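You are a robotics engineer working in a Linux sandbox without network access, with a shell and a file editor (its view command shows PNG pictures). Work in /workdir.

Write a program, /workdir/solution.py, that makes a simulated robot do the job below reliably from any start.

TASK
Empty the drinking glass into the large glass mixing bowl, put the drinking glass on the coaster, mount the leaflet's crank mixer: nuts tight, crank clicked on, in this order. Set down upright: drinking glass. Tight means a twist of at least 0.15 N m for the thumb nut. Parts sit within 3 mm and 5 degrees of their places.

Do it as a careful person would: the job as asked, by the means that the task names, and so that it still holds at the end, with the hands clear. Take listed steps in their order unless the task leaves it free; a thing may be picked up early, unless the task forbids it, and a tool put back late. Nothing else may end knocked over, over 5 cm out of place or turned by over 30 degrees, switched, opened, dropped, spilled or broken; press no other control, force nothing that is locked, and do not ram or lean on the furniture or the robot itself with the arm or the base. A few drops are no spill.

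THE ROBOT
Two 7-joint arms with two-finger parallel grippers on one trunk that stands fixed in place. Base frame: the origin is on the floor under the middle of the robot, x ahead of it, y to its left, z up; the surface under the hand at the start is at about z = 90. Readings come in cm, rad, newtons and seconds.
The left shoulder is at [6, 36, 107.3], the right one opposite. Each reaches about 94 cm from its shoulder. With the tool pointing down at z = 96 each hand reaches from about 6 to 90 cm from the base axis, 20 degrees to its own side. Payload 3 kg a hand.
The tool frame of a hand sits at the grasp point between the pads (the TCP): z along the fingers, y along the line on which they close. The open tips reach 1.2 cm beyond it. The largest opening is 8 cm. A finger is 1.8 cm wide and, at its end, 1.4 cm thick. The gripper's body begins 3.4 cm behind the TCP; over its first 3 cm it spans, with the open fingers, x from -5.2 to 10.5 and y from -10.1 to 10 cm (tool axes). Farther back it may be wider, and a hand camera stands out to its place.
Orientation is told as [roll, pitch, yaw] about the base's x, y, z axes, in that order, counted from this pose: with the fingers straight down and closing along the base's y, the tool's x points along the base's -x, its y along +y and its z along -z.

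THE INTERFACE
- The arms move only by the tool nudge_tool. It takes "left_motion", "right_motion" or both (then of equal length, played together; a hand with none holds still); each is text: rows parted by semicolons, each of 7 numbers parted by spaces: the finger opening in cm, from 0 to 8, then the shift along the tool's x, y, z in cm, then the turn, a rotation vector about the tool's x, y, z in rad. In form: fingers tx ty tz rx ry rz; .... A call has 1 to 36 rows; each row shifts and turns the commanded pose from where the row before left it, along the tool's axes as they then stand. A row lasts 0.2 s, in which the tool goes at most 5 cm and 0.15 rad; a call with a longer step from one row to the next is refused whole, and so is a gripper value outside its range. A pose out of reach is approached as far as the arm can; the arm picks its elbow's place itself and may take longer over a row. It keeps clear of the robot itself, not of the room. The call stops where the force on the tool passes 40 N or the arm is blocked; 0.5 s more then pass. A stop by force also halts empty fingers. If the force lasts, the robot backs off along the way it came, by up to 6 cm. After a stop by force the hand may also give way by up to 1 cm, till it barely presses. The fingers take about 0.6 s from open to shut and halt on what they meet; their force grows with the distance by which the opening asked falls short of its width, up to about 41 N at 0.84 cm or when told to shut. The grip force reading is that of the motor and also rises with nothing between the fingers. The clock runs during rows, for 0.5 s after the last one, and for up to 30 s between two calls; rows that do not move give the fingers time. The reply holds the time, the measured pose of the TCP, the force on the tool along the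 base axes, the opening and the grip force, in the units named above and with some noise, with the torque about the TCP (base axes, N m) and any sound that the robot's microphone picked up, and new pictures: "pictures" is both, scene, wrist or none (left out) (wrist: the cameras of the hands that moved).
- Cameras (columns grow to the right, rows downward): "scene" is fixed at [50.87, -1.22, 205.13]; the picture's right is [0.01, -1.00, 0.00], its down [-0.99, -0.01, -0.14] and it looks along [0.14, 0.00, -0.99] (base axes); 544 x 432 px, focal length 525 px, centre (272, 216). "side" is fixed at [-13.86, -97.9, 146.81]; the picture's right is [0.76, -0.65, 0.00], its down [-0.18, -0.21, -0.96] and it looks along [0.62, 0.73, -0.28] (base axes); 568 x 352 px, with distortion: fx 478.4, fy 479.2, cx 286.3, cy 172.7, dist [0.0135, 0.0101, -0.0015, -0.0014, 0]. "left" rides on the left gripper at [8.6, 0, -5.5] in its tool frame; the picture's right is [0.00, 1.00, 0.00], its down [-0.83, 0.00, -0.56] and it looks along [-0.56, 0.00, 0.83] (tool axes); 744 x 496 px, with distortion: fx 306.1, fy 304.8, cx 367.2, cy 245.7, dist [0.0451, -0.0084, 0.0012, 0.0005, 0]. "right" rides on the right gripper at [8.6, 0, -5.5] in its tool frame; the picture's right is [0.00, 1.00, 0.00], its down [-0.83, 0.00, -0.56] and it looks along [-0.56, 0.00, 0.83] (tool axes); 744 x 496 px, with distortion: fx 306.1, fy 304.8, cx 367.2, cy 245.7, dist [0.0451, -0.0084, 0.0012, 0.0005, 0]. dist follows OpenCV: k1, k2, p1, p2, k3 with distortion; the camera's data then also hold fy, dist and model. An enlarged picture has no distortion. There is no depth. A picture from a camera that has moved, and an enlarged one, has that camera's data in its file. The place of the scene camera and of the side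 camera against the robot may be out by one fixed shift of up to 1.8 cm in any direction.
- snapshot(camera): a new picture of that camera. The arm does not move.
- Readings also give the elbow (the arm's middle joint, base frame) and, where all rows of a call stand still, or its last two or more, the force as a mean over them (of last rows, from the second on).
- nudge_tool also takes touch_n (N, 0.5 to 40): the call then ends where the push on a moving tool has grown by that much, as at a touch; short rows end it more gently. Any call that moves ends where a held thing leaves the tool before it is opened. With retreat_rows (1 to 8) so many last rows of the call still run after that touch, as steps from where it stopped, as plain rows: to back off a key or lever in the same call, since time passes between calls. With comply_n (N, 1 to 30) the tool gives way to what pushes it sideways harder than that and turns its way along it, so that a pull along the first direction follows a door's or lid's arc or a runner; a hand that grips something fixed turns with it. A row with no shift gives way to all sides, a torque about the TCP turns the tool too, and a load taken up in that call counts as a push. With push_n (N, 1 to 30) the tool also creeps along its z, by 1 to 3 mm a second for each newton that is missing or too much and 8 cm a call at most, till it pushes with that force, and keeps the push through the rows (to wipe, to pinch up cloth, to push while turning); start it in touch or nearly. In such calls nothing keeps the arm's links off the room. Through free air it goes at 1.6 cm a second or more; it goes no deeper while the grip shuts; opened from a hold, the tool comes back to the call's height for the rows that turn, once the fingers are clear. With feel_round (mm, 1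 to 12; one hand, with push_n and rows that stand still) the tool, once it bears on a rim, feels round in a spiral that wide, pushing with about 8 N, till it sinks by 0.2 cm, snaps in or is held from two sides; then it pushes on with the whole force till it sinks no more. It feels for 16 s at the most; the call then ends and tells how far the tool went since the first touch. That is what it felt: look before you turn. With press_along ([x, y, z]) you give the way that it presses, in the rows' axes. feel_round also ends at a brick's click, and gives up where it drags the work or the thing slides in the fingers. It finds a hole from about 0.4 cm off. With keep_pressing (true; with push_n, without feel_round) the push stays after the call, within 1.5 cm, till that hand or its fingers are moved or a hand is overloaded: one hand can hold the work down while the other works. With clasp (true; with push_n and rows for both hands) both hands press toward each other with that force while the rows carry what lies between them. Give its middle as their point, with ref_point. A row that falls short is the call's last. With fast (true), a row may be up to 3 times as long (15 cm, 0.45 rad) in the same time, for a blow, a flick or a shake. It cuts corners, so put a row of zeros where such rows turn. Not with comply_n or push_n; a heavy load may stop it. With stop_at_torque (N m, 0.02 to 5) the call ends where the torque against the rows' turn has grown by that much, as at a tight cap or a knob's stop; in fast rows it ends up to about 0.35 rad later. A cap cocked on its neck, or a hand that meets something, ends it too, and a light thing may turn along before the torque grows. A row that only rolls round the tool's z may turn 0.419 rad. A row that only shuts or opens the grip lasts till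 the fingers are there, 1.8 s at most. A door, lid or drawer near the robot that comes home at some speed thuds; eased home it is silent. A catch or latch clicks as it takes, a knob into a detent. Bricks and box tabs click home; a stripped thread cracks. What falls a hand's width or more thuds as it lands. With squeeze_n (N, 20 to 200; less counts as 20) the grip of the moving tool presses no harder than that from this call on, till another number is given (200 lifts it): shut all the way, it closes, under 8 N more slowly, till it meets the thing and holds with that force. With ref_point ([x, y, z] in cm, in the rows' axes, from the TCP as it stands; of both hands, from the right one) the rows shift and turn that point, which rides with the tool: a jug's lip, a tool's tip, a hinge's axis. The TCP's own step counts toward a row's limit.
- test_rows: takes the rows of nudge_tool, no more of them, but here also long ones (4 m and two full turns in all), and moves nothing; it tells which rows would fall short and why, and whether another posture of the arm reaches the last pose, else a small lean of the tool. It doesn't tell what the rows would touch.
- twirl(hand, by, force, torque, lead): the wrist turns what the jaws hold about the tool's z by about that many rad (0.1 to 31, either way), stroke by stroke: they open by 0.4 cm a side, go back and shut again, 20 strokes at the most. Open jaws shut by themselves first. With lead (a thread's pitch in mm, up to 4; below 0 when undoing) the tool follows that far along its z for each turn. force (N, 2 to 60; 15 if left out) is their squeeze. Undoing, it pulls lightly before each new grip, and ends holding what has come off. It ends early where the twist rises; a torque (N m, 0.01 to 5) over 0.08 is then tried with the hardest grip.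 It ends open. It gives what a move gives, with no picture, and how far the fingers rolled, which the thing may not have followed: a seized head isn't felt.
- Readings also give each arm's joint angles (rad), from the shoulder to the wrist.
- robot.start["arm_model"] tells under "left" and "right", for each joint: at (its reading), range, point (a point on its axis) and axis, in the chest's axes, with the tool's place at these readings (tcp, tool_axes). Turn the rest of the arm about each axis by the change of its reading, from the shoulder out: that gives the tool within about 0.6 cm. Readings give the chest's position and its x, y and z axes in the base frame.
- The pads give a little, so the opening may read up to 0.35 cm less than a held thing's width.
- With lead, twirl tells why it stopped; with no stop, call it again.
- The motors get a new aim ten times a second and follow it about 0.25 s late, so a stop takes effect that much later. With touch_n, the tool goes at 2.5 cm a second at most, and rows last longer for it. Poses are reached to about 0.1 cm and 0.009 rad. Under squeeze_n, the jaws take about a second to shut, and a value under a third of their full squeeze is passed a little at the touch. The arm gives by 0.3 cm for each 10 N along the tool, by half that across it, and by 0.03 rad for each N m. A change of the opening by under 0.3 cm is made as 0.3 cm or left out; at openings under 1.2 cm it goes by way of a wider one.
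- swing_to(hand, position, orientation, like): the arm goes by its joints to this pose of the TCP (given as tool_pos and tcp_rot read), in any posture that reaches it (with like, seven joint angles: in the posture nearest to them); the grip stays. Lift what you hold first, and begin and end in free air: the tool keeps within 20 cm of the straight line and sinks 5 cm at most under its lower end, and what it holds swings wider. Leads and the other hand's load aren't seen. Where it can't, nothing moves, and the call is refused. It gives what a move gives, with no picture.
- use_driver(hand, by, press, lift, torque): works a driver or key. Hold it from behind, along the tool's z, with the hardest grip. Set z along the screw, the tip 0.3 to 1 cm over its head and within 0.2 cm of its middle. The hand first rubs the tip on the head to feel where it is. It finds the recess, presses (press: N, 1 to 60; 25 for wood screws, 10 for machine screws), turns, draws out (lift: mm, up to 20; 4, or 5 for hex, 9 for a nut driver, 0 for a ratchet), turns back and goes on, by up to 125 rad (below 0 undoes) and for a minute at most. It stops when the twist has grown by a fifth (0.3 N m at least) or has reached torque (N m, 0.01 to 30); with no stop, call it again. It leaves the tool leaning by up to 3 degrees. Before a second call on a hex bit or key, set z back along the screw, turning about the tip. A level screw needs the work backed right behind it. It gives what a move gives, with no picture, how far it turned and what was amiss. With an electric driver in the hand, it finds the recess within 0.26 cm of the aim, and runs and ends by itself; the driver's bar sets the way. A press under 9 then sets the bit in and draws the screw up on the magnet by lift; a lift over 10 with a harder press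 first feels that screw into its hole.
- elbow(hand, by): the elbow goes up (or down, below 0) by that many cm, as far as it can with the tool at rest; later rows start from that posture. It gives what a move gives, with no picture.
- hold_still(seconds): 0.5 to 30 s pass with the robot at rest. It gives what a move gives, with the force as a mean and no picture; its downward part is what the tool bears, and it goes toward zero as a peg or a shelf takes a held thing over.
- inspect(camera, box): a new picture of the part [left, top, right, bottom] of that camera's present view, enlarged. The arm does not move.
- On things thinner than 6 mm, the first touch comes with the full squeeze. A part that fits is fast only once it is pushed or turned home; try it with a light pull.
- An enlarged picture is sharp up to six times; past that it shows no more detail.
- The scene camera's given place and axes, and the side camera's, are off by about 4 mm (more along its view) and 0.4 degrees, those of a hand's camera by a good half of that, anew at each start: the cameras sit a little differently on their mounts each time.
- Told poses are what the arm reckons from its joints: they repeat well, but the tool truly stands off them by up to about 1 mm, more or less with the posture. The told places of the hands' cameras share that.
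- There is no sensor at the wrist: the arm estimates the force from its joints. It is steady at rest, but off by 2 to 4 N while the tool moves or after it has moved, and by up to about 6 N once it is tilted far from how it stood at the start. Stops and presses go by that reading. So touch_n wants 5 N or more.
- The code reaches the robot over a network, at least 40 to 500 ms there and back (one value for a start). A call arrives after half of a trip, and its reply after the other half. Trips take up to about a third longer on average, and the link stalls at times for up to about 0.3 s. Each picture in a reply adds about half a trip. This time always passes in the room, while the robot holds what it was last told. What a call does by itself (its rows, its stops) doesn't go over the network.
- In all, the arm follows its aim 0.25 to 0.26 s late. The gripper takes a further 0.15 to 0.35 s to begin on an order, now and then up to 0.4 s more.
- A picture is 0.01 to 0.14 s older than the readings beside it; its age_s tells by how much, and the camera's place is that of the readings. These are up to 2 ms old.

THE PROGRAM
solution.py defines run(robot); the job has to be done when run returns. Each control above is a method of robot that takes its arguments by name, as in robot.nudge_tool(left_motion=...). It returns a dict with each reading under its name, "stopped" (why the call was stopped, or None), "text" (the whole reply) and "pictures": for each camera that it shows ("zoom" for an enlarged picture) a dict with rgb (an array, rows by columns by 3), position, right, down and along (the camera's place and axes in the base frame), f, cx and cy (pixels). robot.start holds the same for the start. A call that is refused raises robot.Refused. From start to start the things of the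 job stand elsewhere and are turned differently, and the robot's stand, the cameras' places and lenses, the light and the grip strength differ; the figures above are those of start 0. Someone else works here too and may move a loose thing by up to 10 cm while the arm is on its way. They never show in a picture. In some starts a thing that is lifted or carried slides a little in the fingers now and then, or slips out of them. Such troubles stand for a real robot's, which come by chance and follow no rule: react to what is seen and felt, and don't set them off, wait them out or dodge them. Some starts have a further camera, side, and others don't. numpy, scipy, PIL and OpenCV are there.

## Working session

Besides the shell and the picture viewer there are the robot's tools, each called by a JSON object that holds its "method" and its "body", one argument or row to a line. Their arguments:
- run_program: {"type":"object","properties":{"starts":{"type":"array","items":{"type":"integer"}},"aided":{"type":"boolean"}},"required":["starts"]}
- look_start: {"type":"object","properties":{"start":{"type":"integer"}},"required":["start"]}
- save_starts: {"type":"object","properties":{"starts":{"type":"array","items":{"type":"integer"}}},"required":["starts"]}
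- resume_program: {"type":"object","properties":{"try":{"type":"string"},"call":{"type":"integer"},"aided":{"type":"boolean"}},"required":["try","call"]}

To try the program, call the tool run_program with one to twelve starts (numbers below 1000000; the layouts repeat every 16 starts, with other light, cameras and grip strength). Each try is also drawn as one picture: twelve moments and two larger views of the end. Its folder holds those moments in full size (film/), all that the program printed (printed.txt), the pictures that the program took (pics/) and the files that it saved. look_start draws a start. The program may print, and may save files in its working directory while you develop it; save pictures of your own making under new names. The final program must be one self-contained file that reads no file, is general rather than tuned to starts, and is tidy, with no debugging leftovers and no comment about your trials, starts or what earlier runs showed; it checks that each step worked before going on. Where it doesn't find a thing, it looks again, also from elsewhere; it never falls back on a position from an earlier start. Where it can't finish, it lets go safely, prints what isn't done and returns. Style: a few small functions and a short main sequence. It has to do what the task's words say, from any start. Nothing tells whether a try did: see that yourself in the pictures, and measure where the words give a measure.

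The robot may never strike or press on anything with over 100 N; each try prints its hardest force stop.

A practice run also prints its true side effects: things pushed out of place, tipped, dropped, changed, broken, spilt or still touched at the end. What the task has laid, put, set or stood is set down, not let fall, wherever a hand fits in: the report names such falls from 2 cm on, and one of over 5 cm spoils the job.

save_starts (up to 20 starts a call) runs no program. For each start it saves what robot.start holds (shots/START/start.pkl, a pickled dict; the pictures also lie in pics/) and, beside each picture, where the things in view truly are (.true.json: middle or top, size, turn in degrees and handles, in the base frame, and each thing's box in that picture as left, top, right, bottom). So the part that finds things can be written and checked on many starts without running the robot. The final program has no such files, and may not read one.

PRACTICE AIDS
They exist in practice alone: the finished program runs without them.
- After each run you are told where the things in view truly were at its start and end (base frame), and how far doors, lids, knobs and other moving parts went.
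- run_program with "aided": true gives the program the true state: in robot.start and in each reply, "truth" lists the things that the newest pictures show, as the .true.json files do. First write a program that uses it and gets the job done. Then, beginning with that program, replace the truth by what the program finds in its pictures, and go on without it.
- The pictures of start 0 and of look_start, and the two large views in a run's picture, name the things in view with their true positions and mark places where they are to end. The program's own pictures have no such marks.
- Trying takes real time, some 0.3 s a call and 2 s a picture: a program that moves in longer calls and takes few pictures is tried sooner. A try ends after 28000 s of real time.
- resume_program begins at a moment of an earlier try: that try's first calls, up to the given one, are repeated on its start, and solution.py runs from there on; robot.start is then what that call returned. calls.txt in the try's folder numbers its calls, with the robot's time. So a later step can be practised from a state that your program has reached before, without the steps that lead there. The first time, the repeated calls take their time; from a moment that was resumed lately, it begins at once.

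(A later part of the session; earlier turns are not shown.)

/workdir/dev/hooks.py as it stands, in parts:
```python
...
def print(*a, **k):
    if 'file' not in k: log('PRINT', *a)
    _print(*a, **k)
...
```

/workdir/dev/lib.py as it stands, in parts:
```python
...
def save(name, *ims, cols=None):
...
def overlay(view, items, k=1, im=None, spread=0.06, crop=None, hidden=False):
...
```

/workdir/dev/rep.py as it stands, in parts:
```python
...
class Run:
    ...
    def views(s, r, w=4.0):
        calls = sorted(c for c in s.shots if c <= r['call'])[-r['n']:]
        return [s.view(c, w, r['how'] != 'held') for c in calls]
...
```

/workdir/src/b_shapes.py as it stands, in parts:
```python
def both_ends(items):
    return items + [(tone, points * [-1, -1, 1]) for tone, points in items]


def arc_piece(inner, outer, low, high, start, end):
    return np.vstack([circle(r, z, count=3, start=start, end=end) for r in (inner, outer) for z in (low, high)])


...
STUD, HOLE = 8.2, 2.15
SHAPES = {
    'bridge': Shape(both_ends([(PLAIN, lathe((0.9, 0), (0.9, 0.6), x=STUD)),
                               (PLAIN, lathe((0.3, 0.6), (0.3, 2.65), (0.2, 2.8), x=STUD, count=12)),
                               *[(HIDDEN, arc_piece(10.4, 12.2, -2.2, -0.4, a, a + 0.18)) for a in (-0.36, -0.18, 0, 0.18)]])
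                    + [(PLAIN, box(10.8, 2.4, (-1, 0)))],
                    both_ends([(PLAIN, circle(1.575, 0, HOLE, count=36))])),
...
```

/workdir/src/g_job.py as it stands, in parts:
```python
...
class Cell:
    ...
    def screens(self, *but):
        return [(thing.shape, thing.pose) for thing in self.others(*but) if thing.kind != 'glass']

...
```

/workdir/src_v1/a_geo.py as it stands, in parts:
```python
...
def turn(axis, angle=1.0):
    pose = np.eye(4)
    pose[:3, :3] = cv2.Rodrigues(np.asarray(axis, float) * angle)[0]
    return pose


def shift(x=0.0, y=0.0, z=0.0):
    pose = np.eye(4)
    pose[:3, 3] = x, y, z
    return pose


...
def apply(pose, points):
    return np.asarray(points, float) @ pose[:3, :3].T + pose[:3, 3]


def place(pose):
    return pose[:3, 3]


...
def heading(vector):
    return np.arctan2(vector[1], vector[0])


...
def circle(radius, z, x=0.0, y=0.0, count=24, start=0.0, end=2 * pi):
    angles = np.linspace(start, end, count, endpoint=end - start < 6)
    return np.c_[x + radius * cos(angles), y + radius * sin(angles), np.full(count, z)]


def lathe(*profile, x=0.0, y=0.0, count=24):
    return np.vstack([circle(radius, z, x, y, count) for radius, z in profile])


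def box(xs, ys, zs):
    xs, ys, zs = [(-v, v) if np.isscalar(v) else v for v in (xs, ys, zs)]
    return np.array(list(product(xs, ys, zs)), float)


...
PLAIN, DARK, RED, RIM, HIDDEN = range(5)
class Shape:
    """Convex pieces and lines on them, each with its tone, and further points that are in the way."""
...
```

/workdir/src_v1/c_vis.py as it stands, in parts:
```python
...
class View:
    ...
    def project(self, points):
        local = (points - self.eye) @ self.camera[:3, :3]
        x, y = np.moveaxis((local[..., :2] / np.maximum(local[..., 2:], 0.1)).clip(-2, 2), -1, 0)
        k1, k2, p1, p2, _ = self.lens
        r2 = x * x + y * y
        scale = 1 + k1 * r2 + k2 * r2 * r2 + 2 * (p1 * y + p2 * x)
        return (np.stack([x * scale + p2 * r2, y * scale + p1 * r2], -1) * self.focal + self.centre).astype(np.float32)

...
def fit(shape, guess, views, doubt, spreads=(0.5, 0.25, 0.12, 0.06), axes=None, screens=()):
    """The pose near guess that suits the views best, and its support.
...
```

View /workdir/pics/m.png

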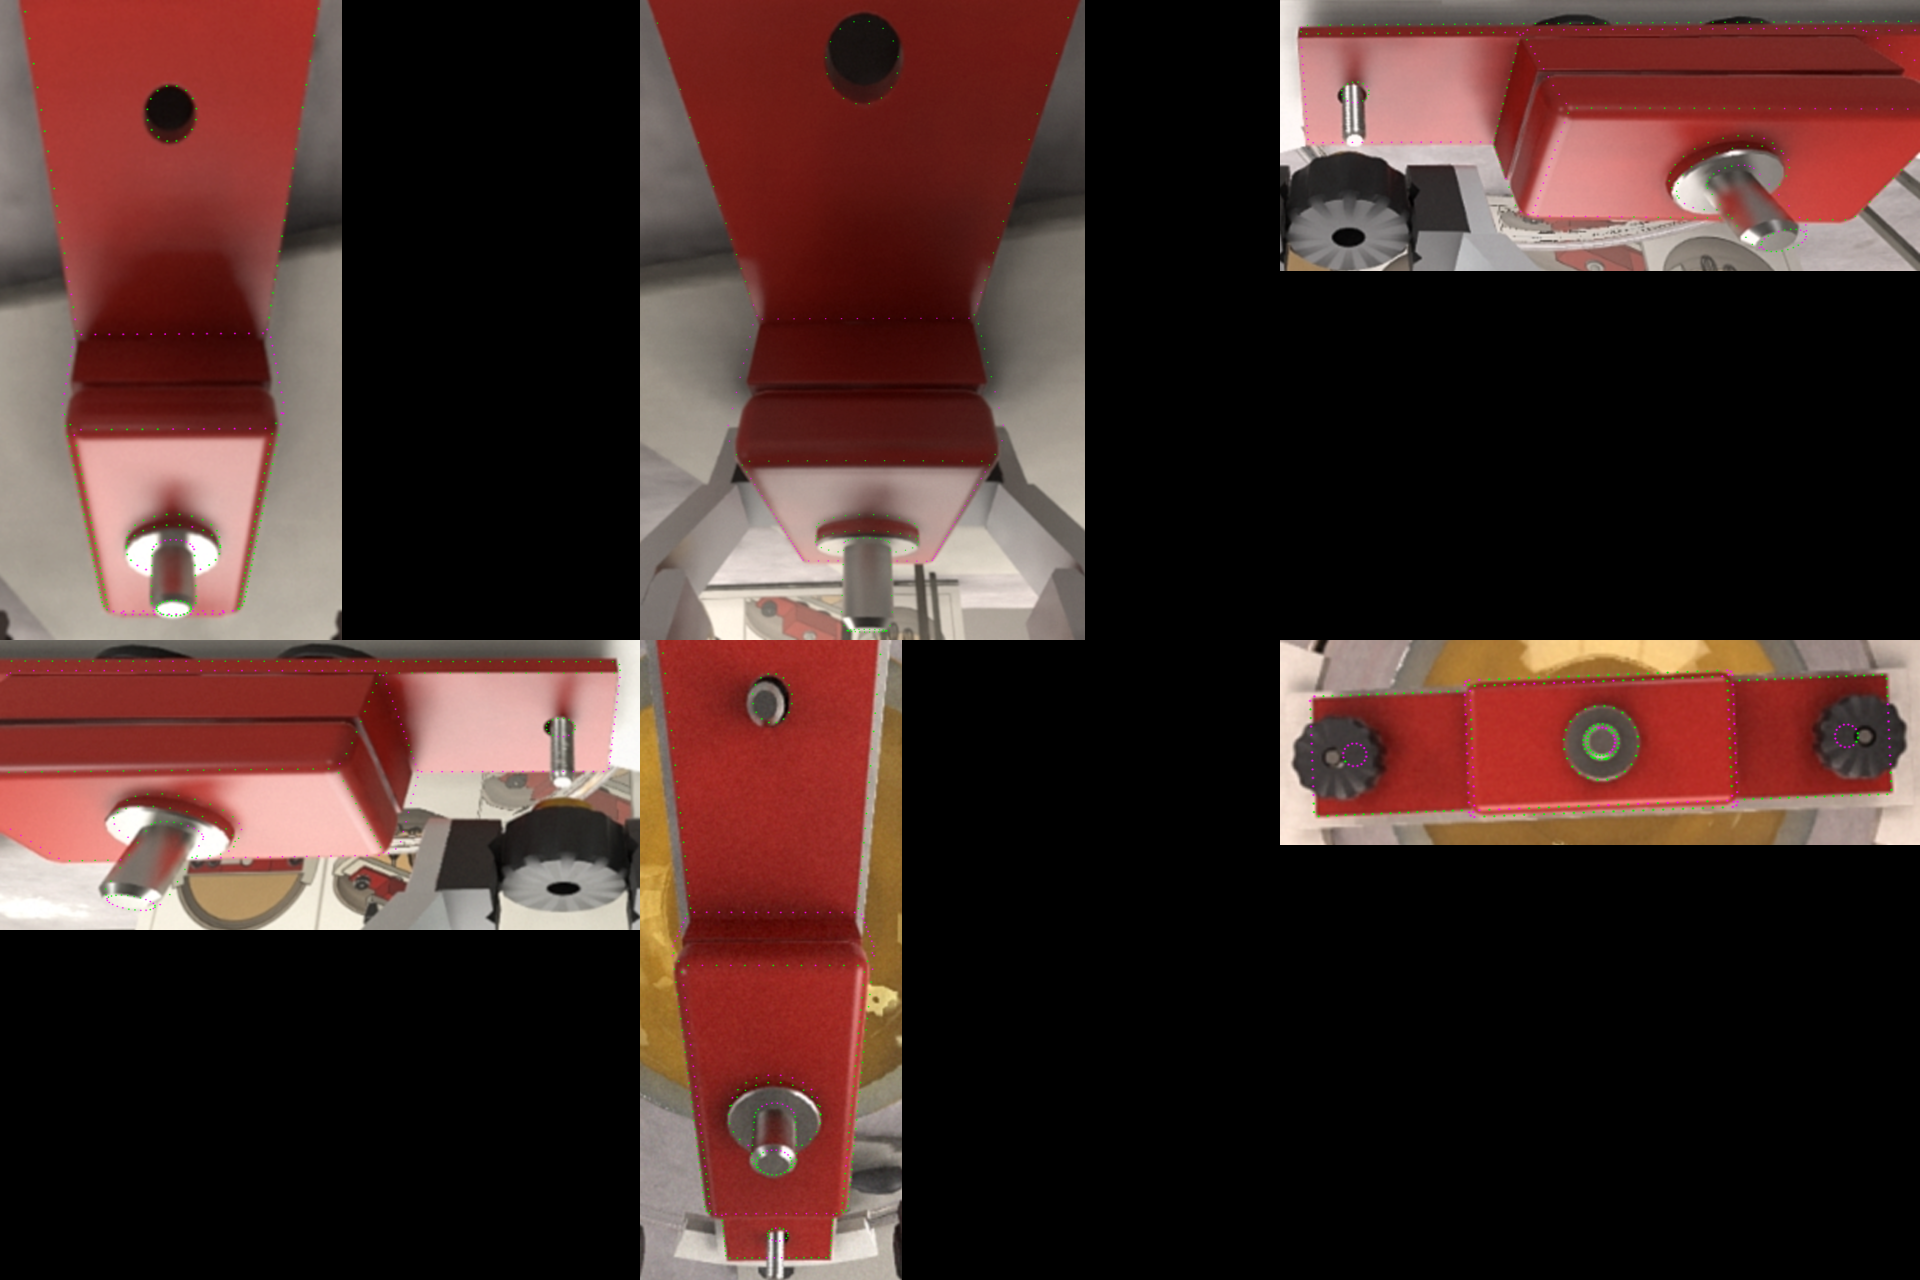

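```bash
cd /workdir/dev; cat > t4.py <<'EOF'
from rep import *
def gear(rounded, wh, ws=1):
    house = np.r_[box(4.04, 2.07, (0.4, 2.6)), box(3.97, 2.0, (2.82, 2.82)), box(3.8, 1.83, (2.95, 2.95)), box(3.6, 1.63, (2.97, 2.97))] if rounded else np.r_[box(4.04, 2.07, (0.4, 2.65)), box(3.82, 1.85, (2.97, 2.97))]
    return Shape([(RED, box(9.6, 2, (0, 0.4))), (RED, house), (PLAIN, lathe((1.1, 3), (1.1, 3.28))), *[(PLAIN, lathe((0.49, 3.28), (0.49, 4.55), (0.38, 4.7)))] * ws],
                 both_ends([(PLAIN, circle(0.39, 0.4, STUD, count=16))]) * wh)
V = {'old': gear(0, 1), 'h5': gear(0, 5), 'r1': gear(1, 1), 'r5': gear(1, 5), 'r5s3': gear(1, 5, 3)}
rng = np.random.default_rng(0); E = {k: [] for k in V}
for name in sys.argv[1:]:
    R = Run(name); last = None
    for r in R.rec:
        if r['kind'] != 'gearbox' or r['how'] != 'meas' or r['call'] > 830: continue
        if last is not None and name[-1] in '92' and r['call'] > 452 and r['call'] - last < 60: continue
        last = r['call']; vs = R.views(r); T = shift(.07, 0, .03) @ r['true']; out = []
        G = [T @ shift(dx, rng.normal() * .1, rng.normal() * .04) for dx in (-.25, .25)]
        for k, sh in V.items():
            fs = [fit(sh, g, vs, [.6, .6, .08, .004, .004, .1]) for g in G]
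            es = [(inv(T) @ P)[:3, 3] for P, _ in fs]; E[k] += es; e = max(es, key=norm)
            out.append(f'{k} {e[0]:+.2f} {e[1]:+.2f} {e[2]:+.2f} s{min(s for _, s in fs):.2f}')
        print(name[-2:], r['call'], r['n'], ' | '.join(out), flush=True)
for k in V: print(k, np.sqrt((np.array(E[k]) ** 2).mean(0)), abs(np.array(E[k])).max(0))
EOF
export OMP_NUM_THREADS=1; (python t4.py 019_start0 019_start2 > o1.txt 2>&1 &); python t4.py 019_start5 019_start9 > o2.txt; sleep 5; cat o1.txt o2.txt | cut -c1-170
```

```text
t0 277 1 old -0.29 +0.03 -0.05 s0.53 | h5 -0.00 -0.01 +0.04 s0.58 | r1 -0.22 +0.03 -0.01 s0.47 | r5 -0.01 +0.03 +0.03 s0.59 | r5s3 -0.01 +0.03 +0.03 s0.62
t0 280 2 old -0.08 +0.08 +0.13 s0.53 | h5 +0.03 +0.08 +0.15 s0.62 | r1 -0.13 +0.03 +0.05 s0.51 | r5 +0.03 +0.05 +0.13 s0.61 | r5s3 +0.01 +0.04 +0.07 s0.62
t0 283 1 old -0.33 -0.03 -0.02 s0.54 | h5 +0.06 -0.02 +0.08 s0.61 | r1 -0.37 -0.03 -0.00 s0.51 | r5 +0.06 -0.02 +0.06 s0.57 | r5s3 +0.04 -0.02 -0.00 s0.61
t0 627 1 old -0.26 +0.00 -0.06 s0.61 | h5 +0.05 +0.01 +0.01 s0.59 | r1 -0.15 +0.00 -0.01 s0.56 | r5 +0.05 +0.00 +0.03 s0.59 | r5s3 +0.05 +0.00 +0.03 s0.63
t0 635 1 old -0.23 -0.05 -0.01 s0.55 | h5 -0.02 -0.03 +0.06 s0.65 | r1 -0.08 +0.02 -0.01 s0.59 | r5 -0.02 +0.01 +0.05 s0.67 | r5s3 -0.02 +0.01 +0.04 s0.69
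t0 638 2 old -0.03 -0.04 +0.06 s0.62 | h5 -0.02 -0.03 +0.06 s0.67 | r1 -0.04 +0.00 +0.04 s0.60 | r5 -0.02 +0.00 +0.05 s0.67 | r5s3 -0.02 +0.00 +0.04 s0.69
t0 641 1 old +0.40 +0.01 -0.02 s0.53 | h5 -0.01 +0.05 -0.00 s0.67 | r1 -0.32 +0.03 -0.03 s0.54 | r5 -0.02 +0.05 -0.03 s0.65 | r5s3 -0.02 +0.05 -0.05 s0.67
t0 657 1 old -0.22 -0.02 -0.05 s0.67 | h5 -0.21 -0.02 -0.05 s0.69 | r1 -0.21 -0.01 -0.04 s0.68 | r5 -0.21 -0.02 -0.04 s0.70 | r5s3 -0.21 -0.02 -0.04 s0.72
t0 679 3 old -0.08 -0.05 +0.04 s0.60 | h5 -0.08 -0.05 +0.05 s0.61 | r1 -0.08 -0.04 +0.06 s0.61 | r5 -0.08 -0.04 +0.06 s0.61 | r5s3 -0.09 -0.05 +0.06 s0.62
t0 691 3 old -0.07 -0.04 +0.04 s0.59 | h5 -0.08 -0.04 +0.04 s0.60 | r1 -0.07 -0.04 +0.05 s0.60 | r5 -0.08 -0.04 +0.05 s0.60 | r5s3 -0.08 -0.04 +0.05 s0.61
t0 705 1 old -0.04 +0.15 +0.08 s0.54 | h5 -0.03 +0.15 +0.08 s0.53 | r1 -0.10 +0.15 +0.04 s0.51 | r5 -0.10 +0.15 +0.03 s0.52 | r5s3 -0.11 +0.15 +0.03 s0.53
t0 708 2 old +0.01 +0.15 +0.09 s0.49 | h5 +0.00 +0.15 +0.09 s0.52 | r1 +0.01 +0.16 +0.08 s0.46 | r5 -0.10 +0.15 +0.03 s0.49 | r5s3 -0.10 +0.16 +0.02 s0.50
t0 711 1 old -0.14 +0.36 +0.06 s0.34 | h5 -0.48 +0.10 +0.11 s0.42 | r1 -0.24 +0.01 +0.02 s0.34 | r5 -0.41 +0.07 +0.12 s0.43 | r5s3 -0.41 +0.07 +0.12 s0.42
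t0 769 2 old -0.10 -0.06 +0.04 s0.60 | h5 -0.10 -0.07 +0.05 s0.56 | r1 -0.11 -0.07 +0.05 s0.58 | r5 -0.11 -0.07 +0.05 s0.54 | r5s3 -0.12 -0.07 +0.05 s0.56
t0 791 2 old -0.16 +0.06 -0.04 s0.65 | h5 -0.16 +0.06 -0.04 s0.64 | r1 -0.17 +0.03 -0.05 s0.66 | r5 -0.16 +0.02 -0.04 s0.65 | r5s3 -0.16 +0.02 -0.04 s0.66
t0 803 1 old +0.14 +0.00 +0.01 s0.51 | h5 +0.14 +0.01 +0.01 s0.51 | r1 +0.19 +0.01 -0.03 s0.52 | r5 +0.18 +0.02 -0.02 s0.50 | r5s3 +0.25 +0.05 -0.05 s0.52
t0 806 2 old -0.11 +0.00 +0.02 s0.52 | h5 -0.12 +0.00 +0.01 s0.52 | r1 +0.10 +0.04 +0.03 s0.48 | r5 +0.14 +0.03 +0.02 s0.50 | r5s3 +0.14 +0.04 +0.02 s0.50
t0 809 1 old +0.30 +0.06 +0.05 s0.46 | h5 -0.08 +0.21 -0.01 s0.56 | r1 +0.30 +0.05 +0.05 s0.46 | r5 -0.08 +0.20 -0.01 s0.56 | r5s3 -0.08 +0.20 -0.01 s0.56
t2 230 1 old -0.08 -0.09 -0.03 s0.59 | h5 -0.07 -0.01 +0.00 s0.64 | r1 -0.07 -0.01 +0.00 s0.62 | r5 -0.07 -0.01 +0.00 s0.68 | r5s3 -0.07 -0.01 +0.00 s0.69
t2 233 2 old -0.07 -0.00 +0.04 s0.60 | h5 -0.07 -0.00 +0.05 s0.65 | r1 -0.07 +0.01 +0.04 s0.62 | r5 -0.07 +0.01 +0.04 s0.67 | r5s3 -0.07 +0.00 +0.03 s0.69
t2 236 1 old -0.07 -0.06 +0.01 s0.50 | h5 -0.07 -0.04 +0.01 s0.53 | r1 -0.08 +0.01 +0.02 s0.51 | r5 -0.07 +0.02 +0.02 s0.53 | r5s3 -0.08 +0.02 +0.02 s0.56
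t2 252 1 old +0.05 +0.19 -0.03 s0.62 | h5 +0.05 +0.19 -0.03 s0.63 | r1 +0.05 +0.19 -0.00 s0.63 | r5 +0.05 +0.19 -0.01 s0.64 | r5s3 +0.05 +0.19 -0.01 s0.66
t2 276 3 old -0.03 +0.10 -0.01 s0.57 | h5 -0.03 +0.10 -0.01 s0.58 | r1 -0.03 +0.12 +0.01 s0.56 | r5 -0.03 +0.11 +0.00 s0.57 | r5s3 -0.03 +0.10 -0.00 s0.57
t2 288 1 old +0.11 -0.08 -0.01 s0.51 | h5 -0.00 -0.09 -0.02 s0.53 | r1 -0.02 -0.07 -0.04 s0.48 | r5 +0.02 -0.07 -0.03 s0.50 | r5s3 +0.04 -0.07 -0.04 s0.50
t2 291 2 old +0.19 -0.10 -0.04 s0.52 | h5 +0.09 -0.10 -0.05 s0.56 | r1 +0.22 -0.08 -0.07 s0.51 | r5 +0.11 -0.08 -0.07 s0.55 | r5s3 +0.13 -0.07 -0.07 s0.55
t2 294 1 old -0.47 +0.17 +0.03 s0.48 | h5 -0.45 +0.17 +0.03 s0.53 | r1 -0.48 +0.17 +0.03 s0.49 | r5 -0.41 +0.17 +0.03 s0.54 | r5s3 -0.41 +0.17 +0.03 s0.54
t2 395 1 old +0.12 -0.04 -0.01 s0.51 | h5 +0.05 -0.05 -0.04 s0.53 | r1 +0.11 -0.03 -0.03 s0.50 | r5 +0.08 -0.05 -0.06 s0.52 | r5s3 +0.12 -0.04 -0.09 s0.51
t2 398 2 old +0.13 -0.04 -0.02 s0.51 | h5 -0.04 -0.05 -0.00 s0.55 | r1 +0.12 -0.02 -0.03 s0.51 | r5 -0.06 -0.01 -0.01 s0.54 | r5s3 -0.04 +0.02 -0.01 s0.53
t2 401 1 old -0.44 +0.13 -0.00 s0.52 | h5 -0.46 +0.13 +0.00 s0.55 | r1 -0.44 +0.14 -0.00 s0.52 | r5 -0.46 +0.14 +0.00 s0.55 | r5s3 -0.46 +0.14 +0.00 s0.55
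t2 504 1 old -0.15 +0.01 +0.01 s0.51 | h5 -0.06 +0.01 +0.00 s0.53 | r1 -0.13 +0.05 -0.00 s0.48 | r5 -0.05 +0.05 -0.01 s0.50 | r5s3 -0.03 +0.04 -0.01 s0.50
t2 611 1 old +0.13 -0.07 -0.05 s0.50 | h5 +0.12 -0.07 -0.05 s0.52 | r1 +0.09 -0.07 -0.08 s0.48 | r5 +0.16 -0.06 -0.07 s0.50 | r5s3 +0.20 -0.05 -0.10 s0.49
t2 718 1 old -0.09 -0.05 -0.02 s0.52 | h5 -0.05 -0.05 -0.02 s0.53 | r1 -0.06 -0.07 -0.04 s0.51 | r5 -0.02 -0.06 -0.04 s0.53 | r5s3 -0.00 -0.06 -0.05 s0.52
t2 827 1 old +0.19 -0.02 -0.03 s0.51 | h5 +0.14 -0.02 -0.02 s0.51 | r1 +0.02 -0.03 -0.05 s0.49 | r5 +0.13 -0.02 -0.03 s0.51 | r5s3 +0.16 -0.02 -0.04 s0.50
old [0.164 0.091 0.042] [0.475 0.362 0.128]
h5 [0.138 0.077 0.046] [0.484 0.205 0.146]
r1 [0.151 0.075 0.04 ] [0.475 0.197 0.123]
r5 [0.134 0.075 0.042] [0.462 0.202 0.126]
r5s3 [0.139 0.074 0.04 ] [0.462 0.202 0.119]
t5 227 1 old +0.20 -0.00 -0.02 s0.59 | h5 -0.03 +0.01 +0.09 s0.67 | r1 +0.10 -0.02 +0.00 s0.62 | r5 -0.04 -0.01 +0.09 s0.68 | r5s3 -0.03 -0.02 +0.09 s0.70
t5 230 2 old +0.16 +0.01 +0.04 s0.60 | h5 -0.04 -0.07 +0.11 s0.65 | r1 +0.02 -0.03 +0.08 s0.60 | r5 -0.04 -0.02 +0.10 s0.66 | r5s3 -0.04 -0.02 +0.10 s0.68
t5 233 1 old -0.36 -0.00 -0.02 s0.51 | h5 -0.02 +0.05 +0.04 s0.63 | r1 +0.19 +0.04 +0.00 s0.56 | r5 +0.02 +0.04 +0.03 s0.61 | r5s3 -0.02 +0.04 -0.03 s0.63
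t5 251 1 old +0.15 -0.03 -0.02 s0.63 | h5 +0.14 -0.03 -0.01 s0.65 | r1 +0.16 -0.03 -0.03 s0.66 | r5 +0.14 -0.03 -0.01 s0.68 | r5s3 +0.14 -0.03 -0.01 s0.69
t5 273 3 old +0.03 +0.04 +0.08 s0.58 | h5 +0.02 +0.04 +0.08 s0.58 | r1 +0.03 +0.03 +0.09 s0.56 | r5 +0.02 +0.04 +0.08 s0.57 | r5s3 +0.02 +0.04 +0.08 s0.59
t5 285 1 old -0.27 +0.01 +0.09 s0.48 | h5 -0.24 +0.01 +0.09 s0.53 | r1 -0.15 +0.01 +0.08 s0.50 | r5 -0.25 +0.01 +0.08 s0.53 | r5s3 -0.26 -0.00 +0.08 s0.56
t5 288 2 old -0.23 +0.00 +0.08 s0.45 | h5 -0.36 -0.06 +0.03 s0.51 | r1 -0.20 -0.01 +0.04 s0.48 | r5 -0.31 +0.00 +0.06 s0.53 | r5s3 -0.33 -0.04 +0.04 s0.55
t5 291 1 old -0.13 -0.13 +0.03 s0.45 | h5 -0.12 -0.13 +0.04 s0.54 | r1 -0.13 -0.13 +0.03 s0.45 | r5 -0.12 -0.13 +0.04 s0.54 | r5s3 -0.12 -0.13 +0.04 s0.54
t5 361 2 old -0.04 -0.06 +0.07 s0.67 | h5 -0.04 -0.06 +0.08 s0.64 | r1 -0.04 -0.05 +0.06 s0.65 | r5 -0.04 -0.05 +0.06 s0.63 | r5s3 -0.04 -0.05 +0.07 s0.64
t5 393 1 old -0.39 +0.01 +0.06 s0.50 | h5 -0.32 +0.01 +0.05 s0.52 | r1 -0.17 +0.04 +0.05 s0.49 | r5 -0.31 +0.03 +0.05 s0.52 | r5s3 -0.35 +0.01 +0.04 s0.53
t5 396 2 old -0.29 +0.03 +0.11 s0.49 | h5 -0.26 +0.03 +0.08 s0.52 | r1 -0.15 +0.05 +0.08 s0.49 | r5 -0.27 +0.04 +0.07 s0.52 | r5s3 -0.28 +0.01 +0.06 s0.54
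t5 399 1 old +0.24 +0.31 +0.10 s0.43 | h5 +0.20 +0.31 +0.09 s0.52 | r1 +0.24 +0.31 +0.10 s0.43 | r5 +0.22 +0.31 +0.09 s0.51 | r5s3 +0.22 +0.31 +0.09 s0.51
t5 469 2 old -0.04 -0.11 +0.10 s0.68 | h5 -0.04 -0.11 +0.10 s0.66 | r1 -0.04 -0.11 +0.08 s0.67 | r5 -0.04 -0.11 +0.08 s0.65 | r5s3 -0.04 -0.11 +0.08 s0.66
t5 501 1 old -0.27 +0.00 +0.07 s0.50 | h5 -0.25 +0.01 +0.07 s0.54 | r1 -0.29 +0.02 +0.06 s0.51 | r5 -0.27 +0.02 +0.06 s0.54 | r5s3 -0.28 -0.01 +0.05 s0.56
t5 504 2 old -0.23 +0.01 +0.08 s0.48 | h5 -0.30 -0.02 +0.03 s0.53 | r1 -0.23 +0.02 +0.06 s0.50 | r5 -0.29 +0.00 +0.03 s0.54 | r5s3 -0.30 -0.01 +0.04 s0.56
t5 507 1 old -0.43 -0.08 -0.01 s0.40 | h5 -0.40 -0.09 -0.00 s0.49 | r1 -0.43 -0.08 -0.01 s0.40 | r5 -0.40 -0.09 -0.00 s0.49 | r5s3 -0.40 -0.09 -0.00 s0.49
t5 577 2 old +0.02 -0.14 +0.09 s0.67 | h5 +0.02 -0.14 +0.09 s0.63 | r1 +0.02 -0.14 +0.07 s0.65 | r5 +0.02 -0.14 +0.08 s0.62 | r5s3 +0.02 -0.13 +0.07 s0.64
t5 609 1 old -0.35 -0.11 -0.10 s0.40 | h5 -0.41 -0.09 -0.04 s0.44 | r1 -0.36 -0.09 -0.11 s0.41 | r5 -0.48 -0.09 -0.08 s0.45 | r5s3 -0.39 -0.07 -0.02 s0.50
t5 612 2 old -0.41 -0.07 +0.01 s0.46 | h5 -0.27 -0.05 +0.03 s0.51 | r1 -0.37 -0.03 +0.02 s0.48 | r5 -0.26 -0.02 +0.03 s0.53 | r5s3 -0.25 -0.02 +0.03 s0.55
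t5 615 1 old +0.26 +0.21 +0.10 s0.47 | h5 +0.17 -0.25 +0.09 s0.55 | r1 +0.26 +0.21 +0.10 s0.47 | r5 +0.25 +0.22 +0.10 s0.55 | r5s3 +0.25 +0.22 +0.10 s0.55
t5 658 1 old -0.30 -0.04 +0.04 s0.48 | h5 -0.25 -0.03 +0.04 s0.51 | r1 -0.13 -0.02 +0.03 s0.49 | r5 -0.25 -0.02 +0.03 s0.52 | r5s3 -0.27 -0.04 +0.02 s0.55
t5 661 2 old -0.25 -0.03 +0.05 s0.51 | h5 -0.20 -0.03 +0.06 s0.54 | r1 -0.24 -0.02 +0.05 s0.51 | r5 -0.21 -0.02 +0.05 s0.54 | r5s3 -0.23 -0.04 +0.04 s0.56
t5 664 1 old +0.21 -0.19 +0.09 s0.49 | h5 +0.20 -0.19 +0.09 s0.55 | r1 +0.21 -0.19 +0.09 s0.49 | r5 +0.20 -0.19 +0.09 s0.55 | r5s3 +0.20 -0.19 +0.09 s0.55
t5 690 2 old +0.14 -0.09 +0.04 s0.58 | h5 +0.14 -0.08 +0.06 s0.56 | r1 +0.14 -0.04 +0.10 s0.56 | r5 +0.14 -0.05 +0.10 s0.54 | r5s3 +0.14 -0.05 +0.10 s0.55
t5 716 3 old -0.16 -0.05 +0.07 s0.57 | h5 -0.16 -0.05 +0.07 s0.57 | r1 -0.16 -0.05 +0.08 s0.58 | r5 -0.16 -0.04 +0.08 s0.59 | r5s3 -0.16 -0.05 +0.07 s0.59
t5 728 3 old -0.14 -0.04 +0.09 s0.55 | h5 -0.14 -0.04 +0.08 s0.56 | r1 -0.14 -0.04 +0.09 s0.57 | r5 -0.14 -0.04 +0.09 s0.57 | r5s3 -0.14 -0.05 +0.08 s0.58
t5 742 1 old +0.28 +0.06 +0.07 s0.45 | h5 -0.46 +0.04 -0.05 s0.42 | r1 -0.42 +0.04 -0.05 s0.37 | r5 -0.46 +0.04 -0.05 s0.41 | r5s3 -0.46 +0.04 -0.05 s0.41
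t5 745 2 old +0.30 +0.06 +0.06 s0.50 | h5 +0.27 +0.05 +0.08 s0.55 | r1 +0.30 +0.05 +0.05 s0.46 | r5 +0.30 +0.05 +0.06 s0.51 | r5s3 +0.30 -0.19 +0.04 s0.47
t5 748 1 old +0.58 -0.02 -0.03 s0.35 | h5 +0.59 -0.01 -0.03 s0.41 | r1 +0.59 -0.01 -0.03 s0.35 | r5 +0.59 -0.01 -0.03 s0.41 | r5s3 +0.59 -0.01 -0.03 s0.40
t5 806 2 old -0.18 -0.16 +0.09 s0.56 | h5 -0.17 -0.16 +0.09 s0.52 | r1 -0.17 -0.15 +0.10 s0.55 | r5 -0.17 -0.15 +0.10 s0.50 | r5s3 -0.17 -0.15 +0.10 s0.52
t5 812 1 old -0.03 -0.02 -0.10 s0.49 | h5 -0.04 -0.02 -0.09 s0.42 | r1 -0.04 -0.02 -0.09 s0.51 | r5 -0.04 -0.01 -0.09 s0.45 | r5s3 -0.04 -0.02 -0.09 s0.47
t5 816 1 old +0.07 -0.14 -0.05 s0.62 | h5 +0.05 -0.14 -0.04 s0.60 | r1 +0.06 -0.15 -0.03 s0.63 | r5 +0.05 -0.15 -0.03 s0.60 | r5s3 +0.05 -0.15 -0.03 s0.63
t5 819 2 old +0.04 -0.13 +0.03 s0.61 | h5 +0.04 -0.14 +0.03 s0.60 | r1 +0.06 -0.15 +0.00 s0.63 | r5 +0.05 -0.15 +0.02 s0.60 | r5s3 +0.05 -0.15 +0.00 s0.62
t5 822 1 old +0.15 -0.13 +0.07 s0.64 | h5 +0.14 -0.13 +0.07 s0.62 | r1 +0.17 -0.13 +0.06 s0.62 | r5 +0.16 -0.13 +0.06 s0.60 | r5s3 +0.16 -0.12 +0.07 s0.62
t5 829 1 old -0.04 -0.03 +0.00 s0.55 | h5 -0.05 -0.05 +0.00 s0.44 | r1 -0.04 -0.07 +0.01 s0.54 | r5 -0.05 -0.05 +0.01 s0.46 | r5s3 -0.04 -0.05 +0.01 s0.50
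t9 387 1 old -0.01 +0.11 +0.00 s0.64 | h5 -0.01 +0.05 +0.01 s0.70 | r1 -0.00 +0.05 -0.00 s0.64 | r5 -0.01 +0.05 +0.01 s0.71 | r5s3 -0.01 +0.05 +0.00 s0.72
t9 390 2 old -0.00 +0.06 -0.01 s0.64 | h5 -0.01 +0.05 +0.00 s0.69 | r1 -0.00 +0.04 -0.01 s0.64 | r5 -0.01 +0.04 -0.01 s0.70 | r5s3 -0.01 +0.04 -0.01 s0.71
t9 393 1 old -0.21 +0.05 -0.03 s0.56 | h5 -0.05 +0.05 -0.08 s0.64 | r1 -0.09 +0.05 -0.06 s0.54 | r5 -0.04 +0.06 -0.09 s0.62 | r5s3 -0.04 +0.05 -0.09 s0.61
t9 411 1 old +0.00 +0.13 -0.12 s0.62 | h5 +0.00 +0.11 -0.12 s0.64 | r1 +0.01 +0.12 -0.12 s0.65 | r5 +0.00 +0.11 -0.12 s0.67 | r5s3 +0.00 +0.11 -0.12 s0.68
t9 433 3 old -0.07 +0.10 +0.06 s0.53 | h5 -0.06 +0.10 +0.07 s0.55 | r1 -0.07 +0.09 +0.06 s0.51 | r5 -0.06 +0.10 +0.08 s0.54 | r5s3 -0.06 +0.09 +0.07 s0.54
t9 445 3 old -0.07 +0.07 +0.06 s0.51 | h5 -0.06 +0.08 +0.07 s0.53 | r1 -0.07 +0.06 +0.05 s0.49 | r5 -0.06 +0.08 +0.07 s0.51 | r5s3 -0.06 +0.07 +0.06 s0.53
t9 526 3 old -0.08 -0.02 +0.07 s0.51 | h5 -0.07 -0.02 +0.08 s0.52 | r1 -0.08 -0.01 +0.06 s0.48 | r5 -0.07 -0.01 +0.08 s0.50 | r5s3 -0.07 -0.02 +0.07 s0.52
t9 616 2 old -0.16 +0.15 -0.00 s0.45 | h5 -0.12 +0.13 -0.02 s0.47 | r1 -0.16 +0.05 -0.01 s0.45 | r5 -0.14 +0.06 -0.01 s0.46 | r5s3 -0.14 +0.06 -0.00 s0.47
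t9 765 1 old +0.38 +0.10 -0.02 s0.51 | h5 +0.21 +0.10 -0.01 s0.52 | r1 +0.15 +0.09 -0.02 s0.52 | r5 +0.21 +0.09 -0.02 s0.53 | r5s3 +0.23 +0.11 -0.03 s0.54
old [0.186 0.099 0.062] [0.58  0.314 0.121]
h5 [0.182 0.098 0.065] [0.587 0.314 0.119]
r1 [0.171 0.094 0.06 ] [0.585 0.313 0.125]
r5 [0.188 0.094 0.063] [0.595 0.312 0.119]
r5s3 [0.191 0.096 0.06 ] [0.595 0.312 0.119]
```

```bash
cd /workdir/dev; cat > t5.py <<'EOF'
from rep import *
def bridge(ws):
    return Shape(both_ends([(PLAIN, lathe((0.9, 0), (0.9, 0.6), x=STUD)), *[(PLAIN, lathe((0.3, 0.6), (0.3, 2.65), (0.2, 2.8), x=STUD, count=12))] * ws,
                               *[(HIDDEN, arc_piece(10.4, 12.2, -2.2, -0.4, a, a + 0.18)) for a in (-0.36, -0.18, 0, 0.18)]])
                    + [(PLAIN, box(10.8, 2.4, (-1, 0)))], both_ends([(PLAIN, circle(1.575, 0, HOLE, count=36))]))
V = {k: bridge(k) for k in (1, 4, 10)}; ims = []
for name, call, ok in (('019_start0', 679, 696), ('019_start0', 691, 696), ('019_start0', 791, 796), ('019_start2', 276, 281), ('019_start5', 273, 278), ('019_start5', 716, 733), ('019_start5', 728, 733), ('019_start9', 433, 651), ('019_start9', 445, 651), ('019_start9', 526, 651), ('019_start9', 646, 651)):
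    R = Run(name); r = next(r for r in R.rec if r['call'] == call and r['kind'] == 'gearbox'); vs = R.views(r)
    nut = next(q for q in R.rec if q['call'] == ok and q['kind'] == 'nut'); held = next(q for q in R.rec if q['call'] == call and q['kind'] == 'nut')
    want = place(nut['true']) + held['err']
    G = shift(*place(r['est'])[:2], 101.35) @ turn(Z, heading(r['est'][:3, 0])); out = []
    stud = lambda P: min([apply(P, (x, 0, 0)) for x in (STUD, -STUD)], key=lambda p: norm(p - want))
    for k, sh in V.items():
        P, s = fit(sh, G, vs, [.6, .6, .08, .004, .004, .1], screens=[(SHAPES['gearbox'], G @ shift(z=.68))])
        out.append(f'{k}: {(stud(P) - want)[:2].round(2)} s{s:.2f}')
    print(name[-2:], call, 'gear', (stud(r['est']) - want)[:2].round(2), ' '.join(out), flush=True)
    v = vs[-1]; v.screens.append((SHAPES['gearbox'], G @ shift(z=.68))); im = overlay(v, [(sh, P)], k=4); u = (v.project(stud(P)[None] + 2 * Z)[0] * 4).astype(int); ims.append(im[u[1] - 200:u[1] + 200, u[0] - 200:u[0] + 200])
save('m', *ims, cols=4)
EOF
python t5.py
```

```text
t0 679 gear [ 0.   -0.03] 1: [-0.08 -0.04] s0.74 4: [-0.08 -0.02] s0.77 10: [-0.09 -0.02] s0.80
t0 691 gear [-0.02  0.01] 1: [-0.09 -0.  ] s0.72 4: [-0.08  0.01] s0.76 10: [-0.08  0.01] s0.79
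t0 791 gear [-0.03  0.05] 1: [0.05 0.19] s0.79 4: [0.05 0.19] s0.80 10: [0.03 0.11] s0.81
t2 276 gear [-0.11  0.13] 1: [-0.04  0.11] s0.69 4: [-0.02  0.04] s0.70 10: [-0.02  0.03] s0.73
t5 273 gear [-0.1   0.02] 1: [-0.09  0.37] s0.71 4: [-0.12 -0.01] s0.81 10: [-0.12 -0.01] s0.83
t5 716 gear [-0.2   0.14] 1: [-0.09 -0.06] s0.80 4: [-0.12  0.07] s0.77 10: [-0.13  0.08] s0.77
t5 728 gear [-0.12  0.15] 1: [ 0.   -0.05] s0.80 4: [-0.02  0.06] s0.77 10: [-0.03  0.07] s0.76
t9 433 gear [ 0.28 -0.  ] 1: [0.07 0.17] s0.73 4: [0.06 0.16] s0.75 10: [0.06 0.16] s0.78
t9 445 gear [ 0.35 -0.01] 1: [0.14 0.17] s0.69 4: [0.18 0.13] s0.71 10: [0.2  0.12] s0.75
t9 526 gear [ 0.34 -0.22] 1: [0.23 0.02] s0.71 4: [ 0.19 -0.  ] s0.73 10: [ 0.17 -0.  ] s0.76
t9 646 gear [-0.03 -0.18] 1: [ 0.15 -0.09] s0.75 4: [ 0.15 -0.1 ] s0.78 10: [ 0.14 -0.1 ] s0.81
```

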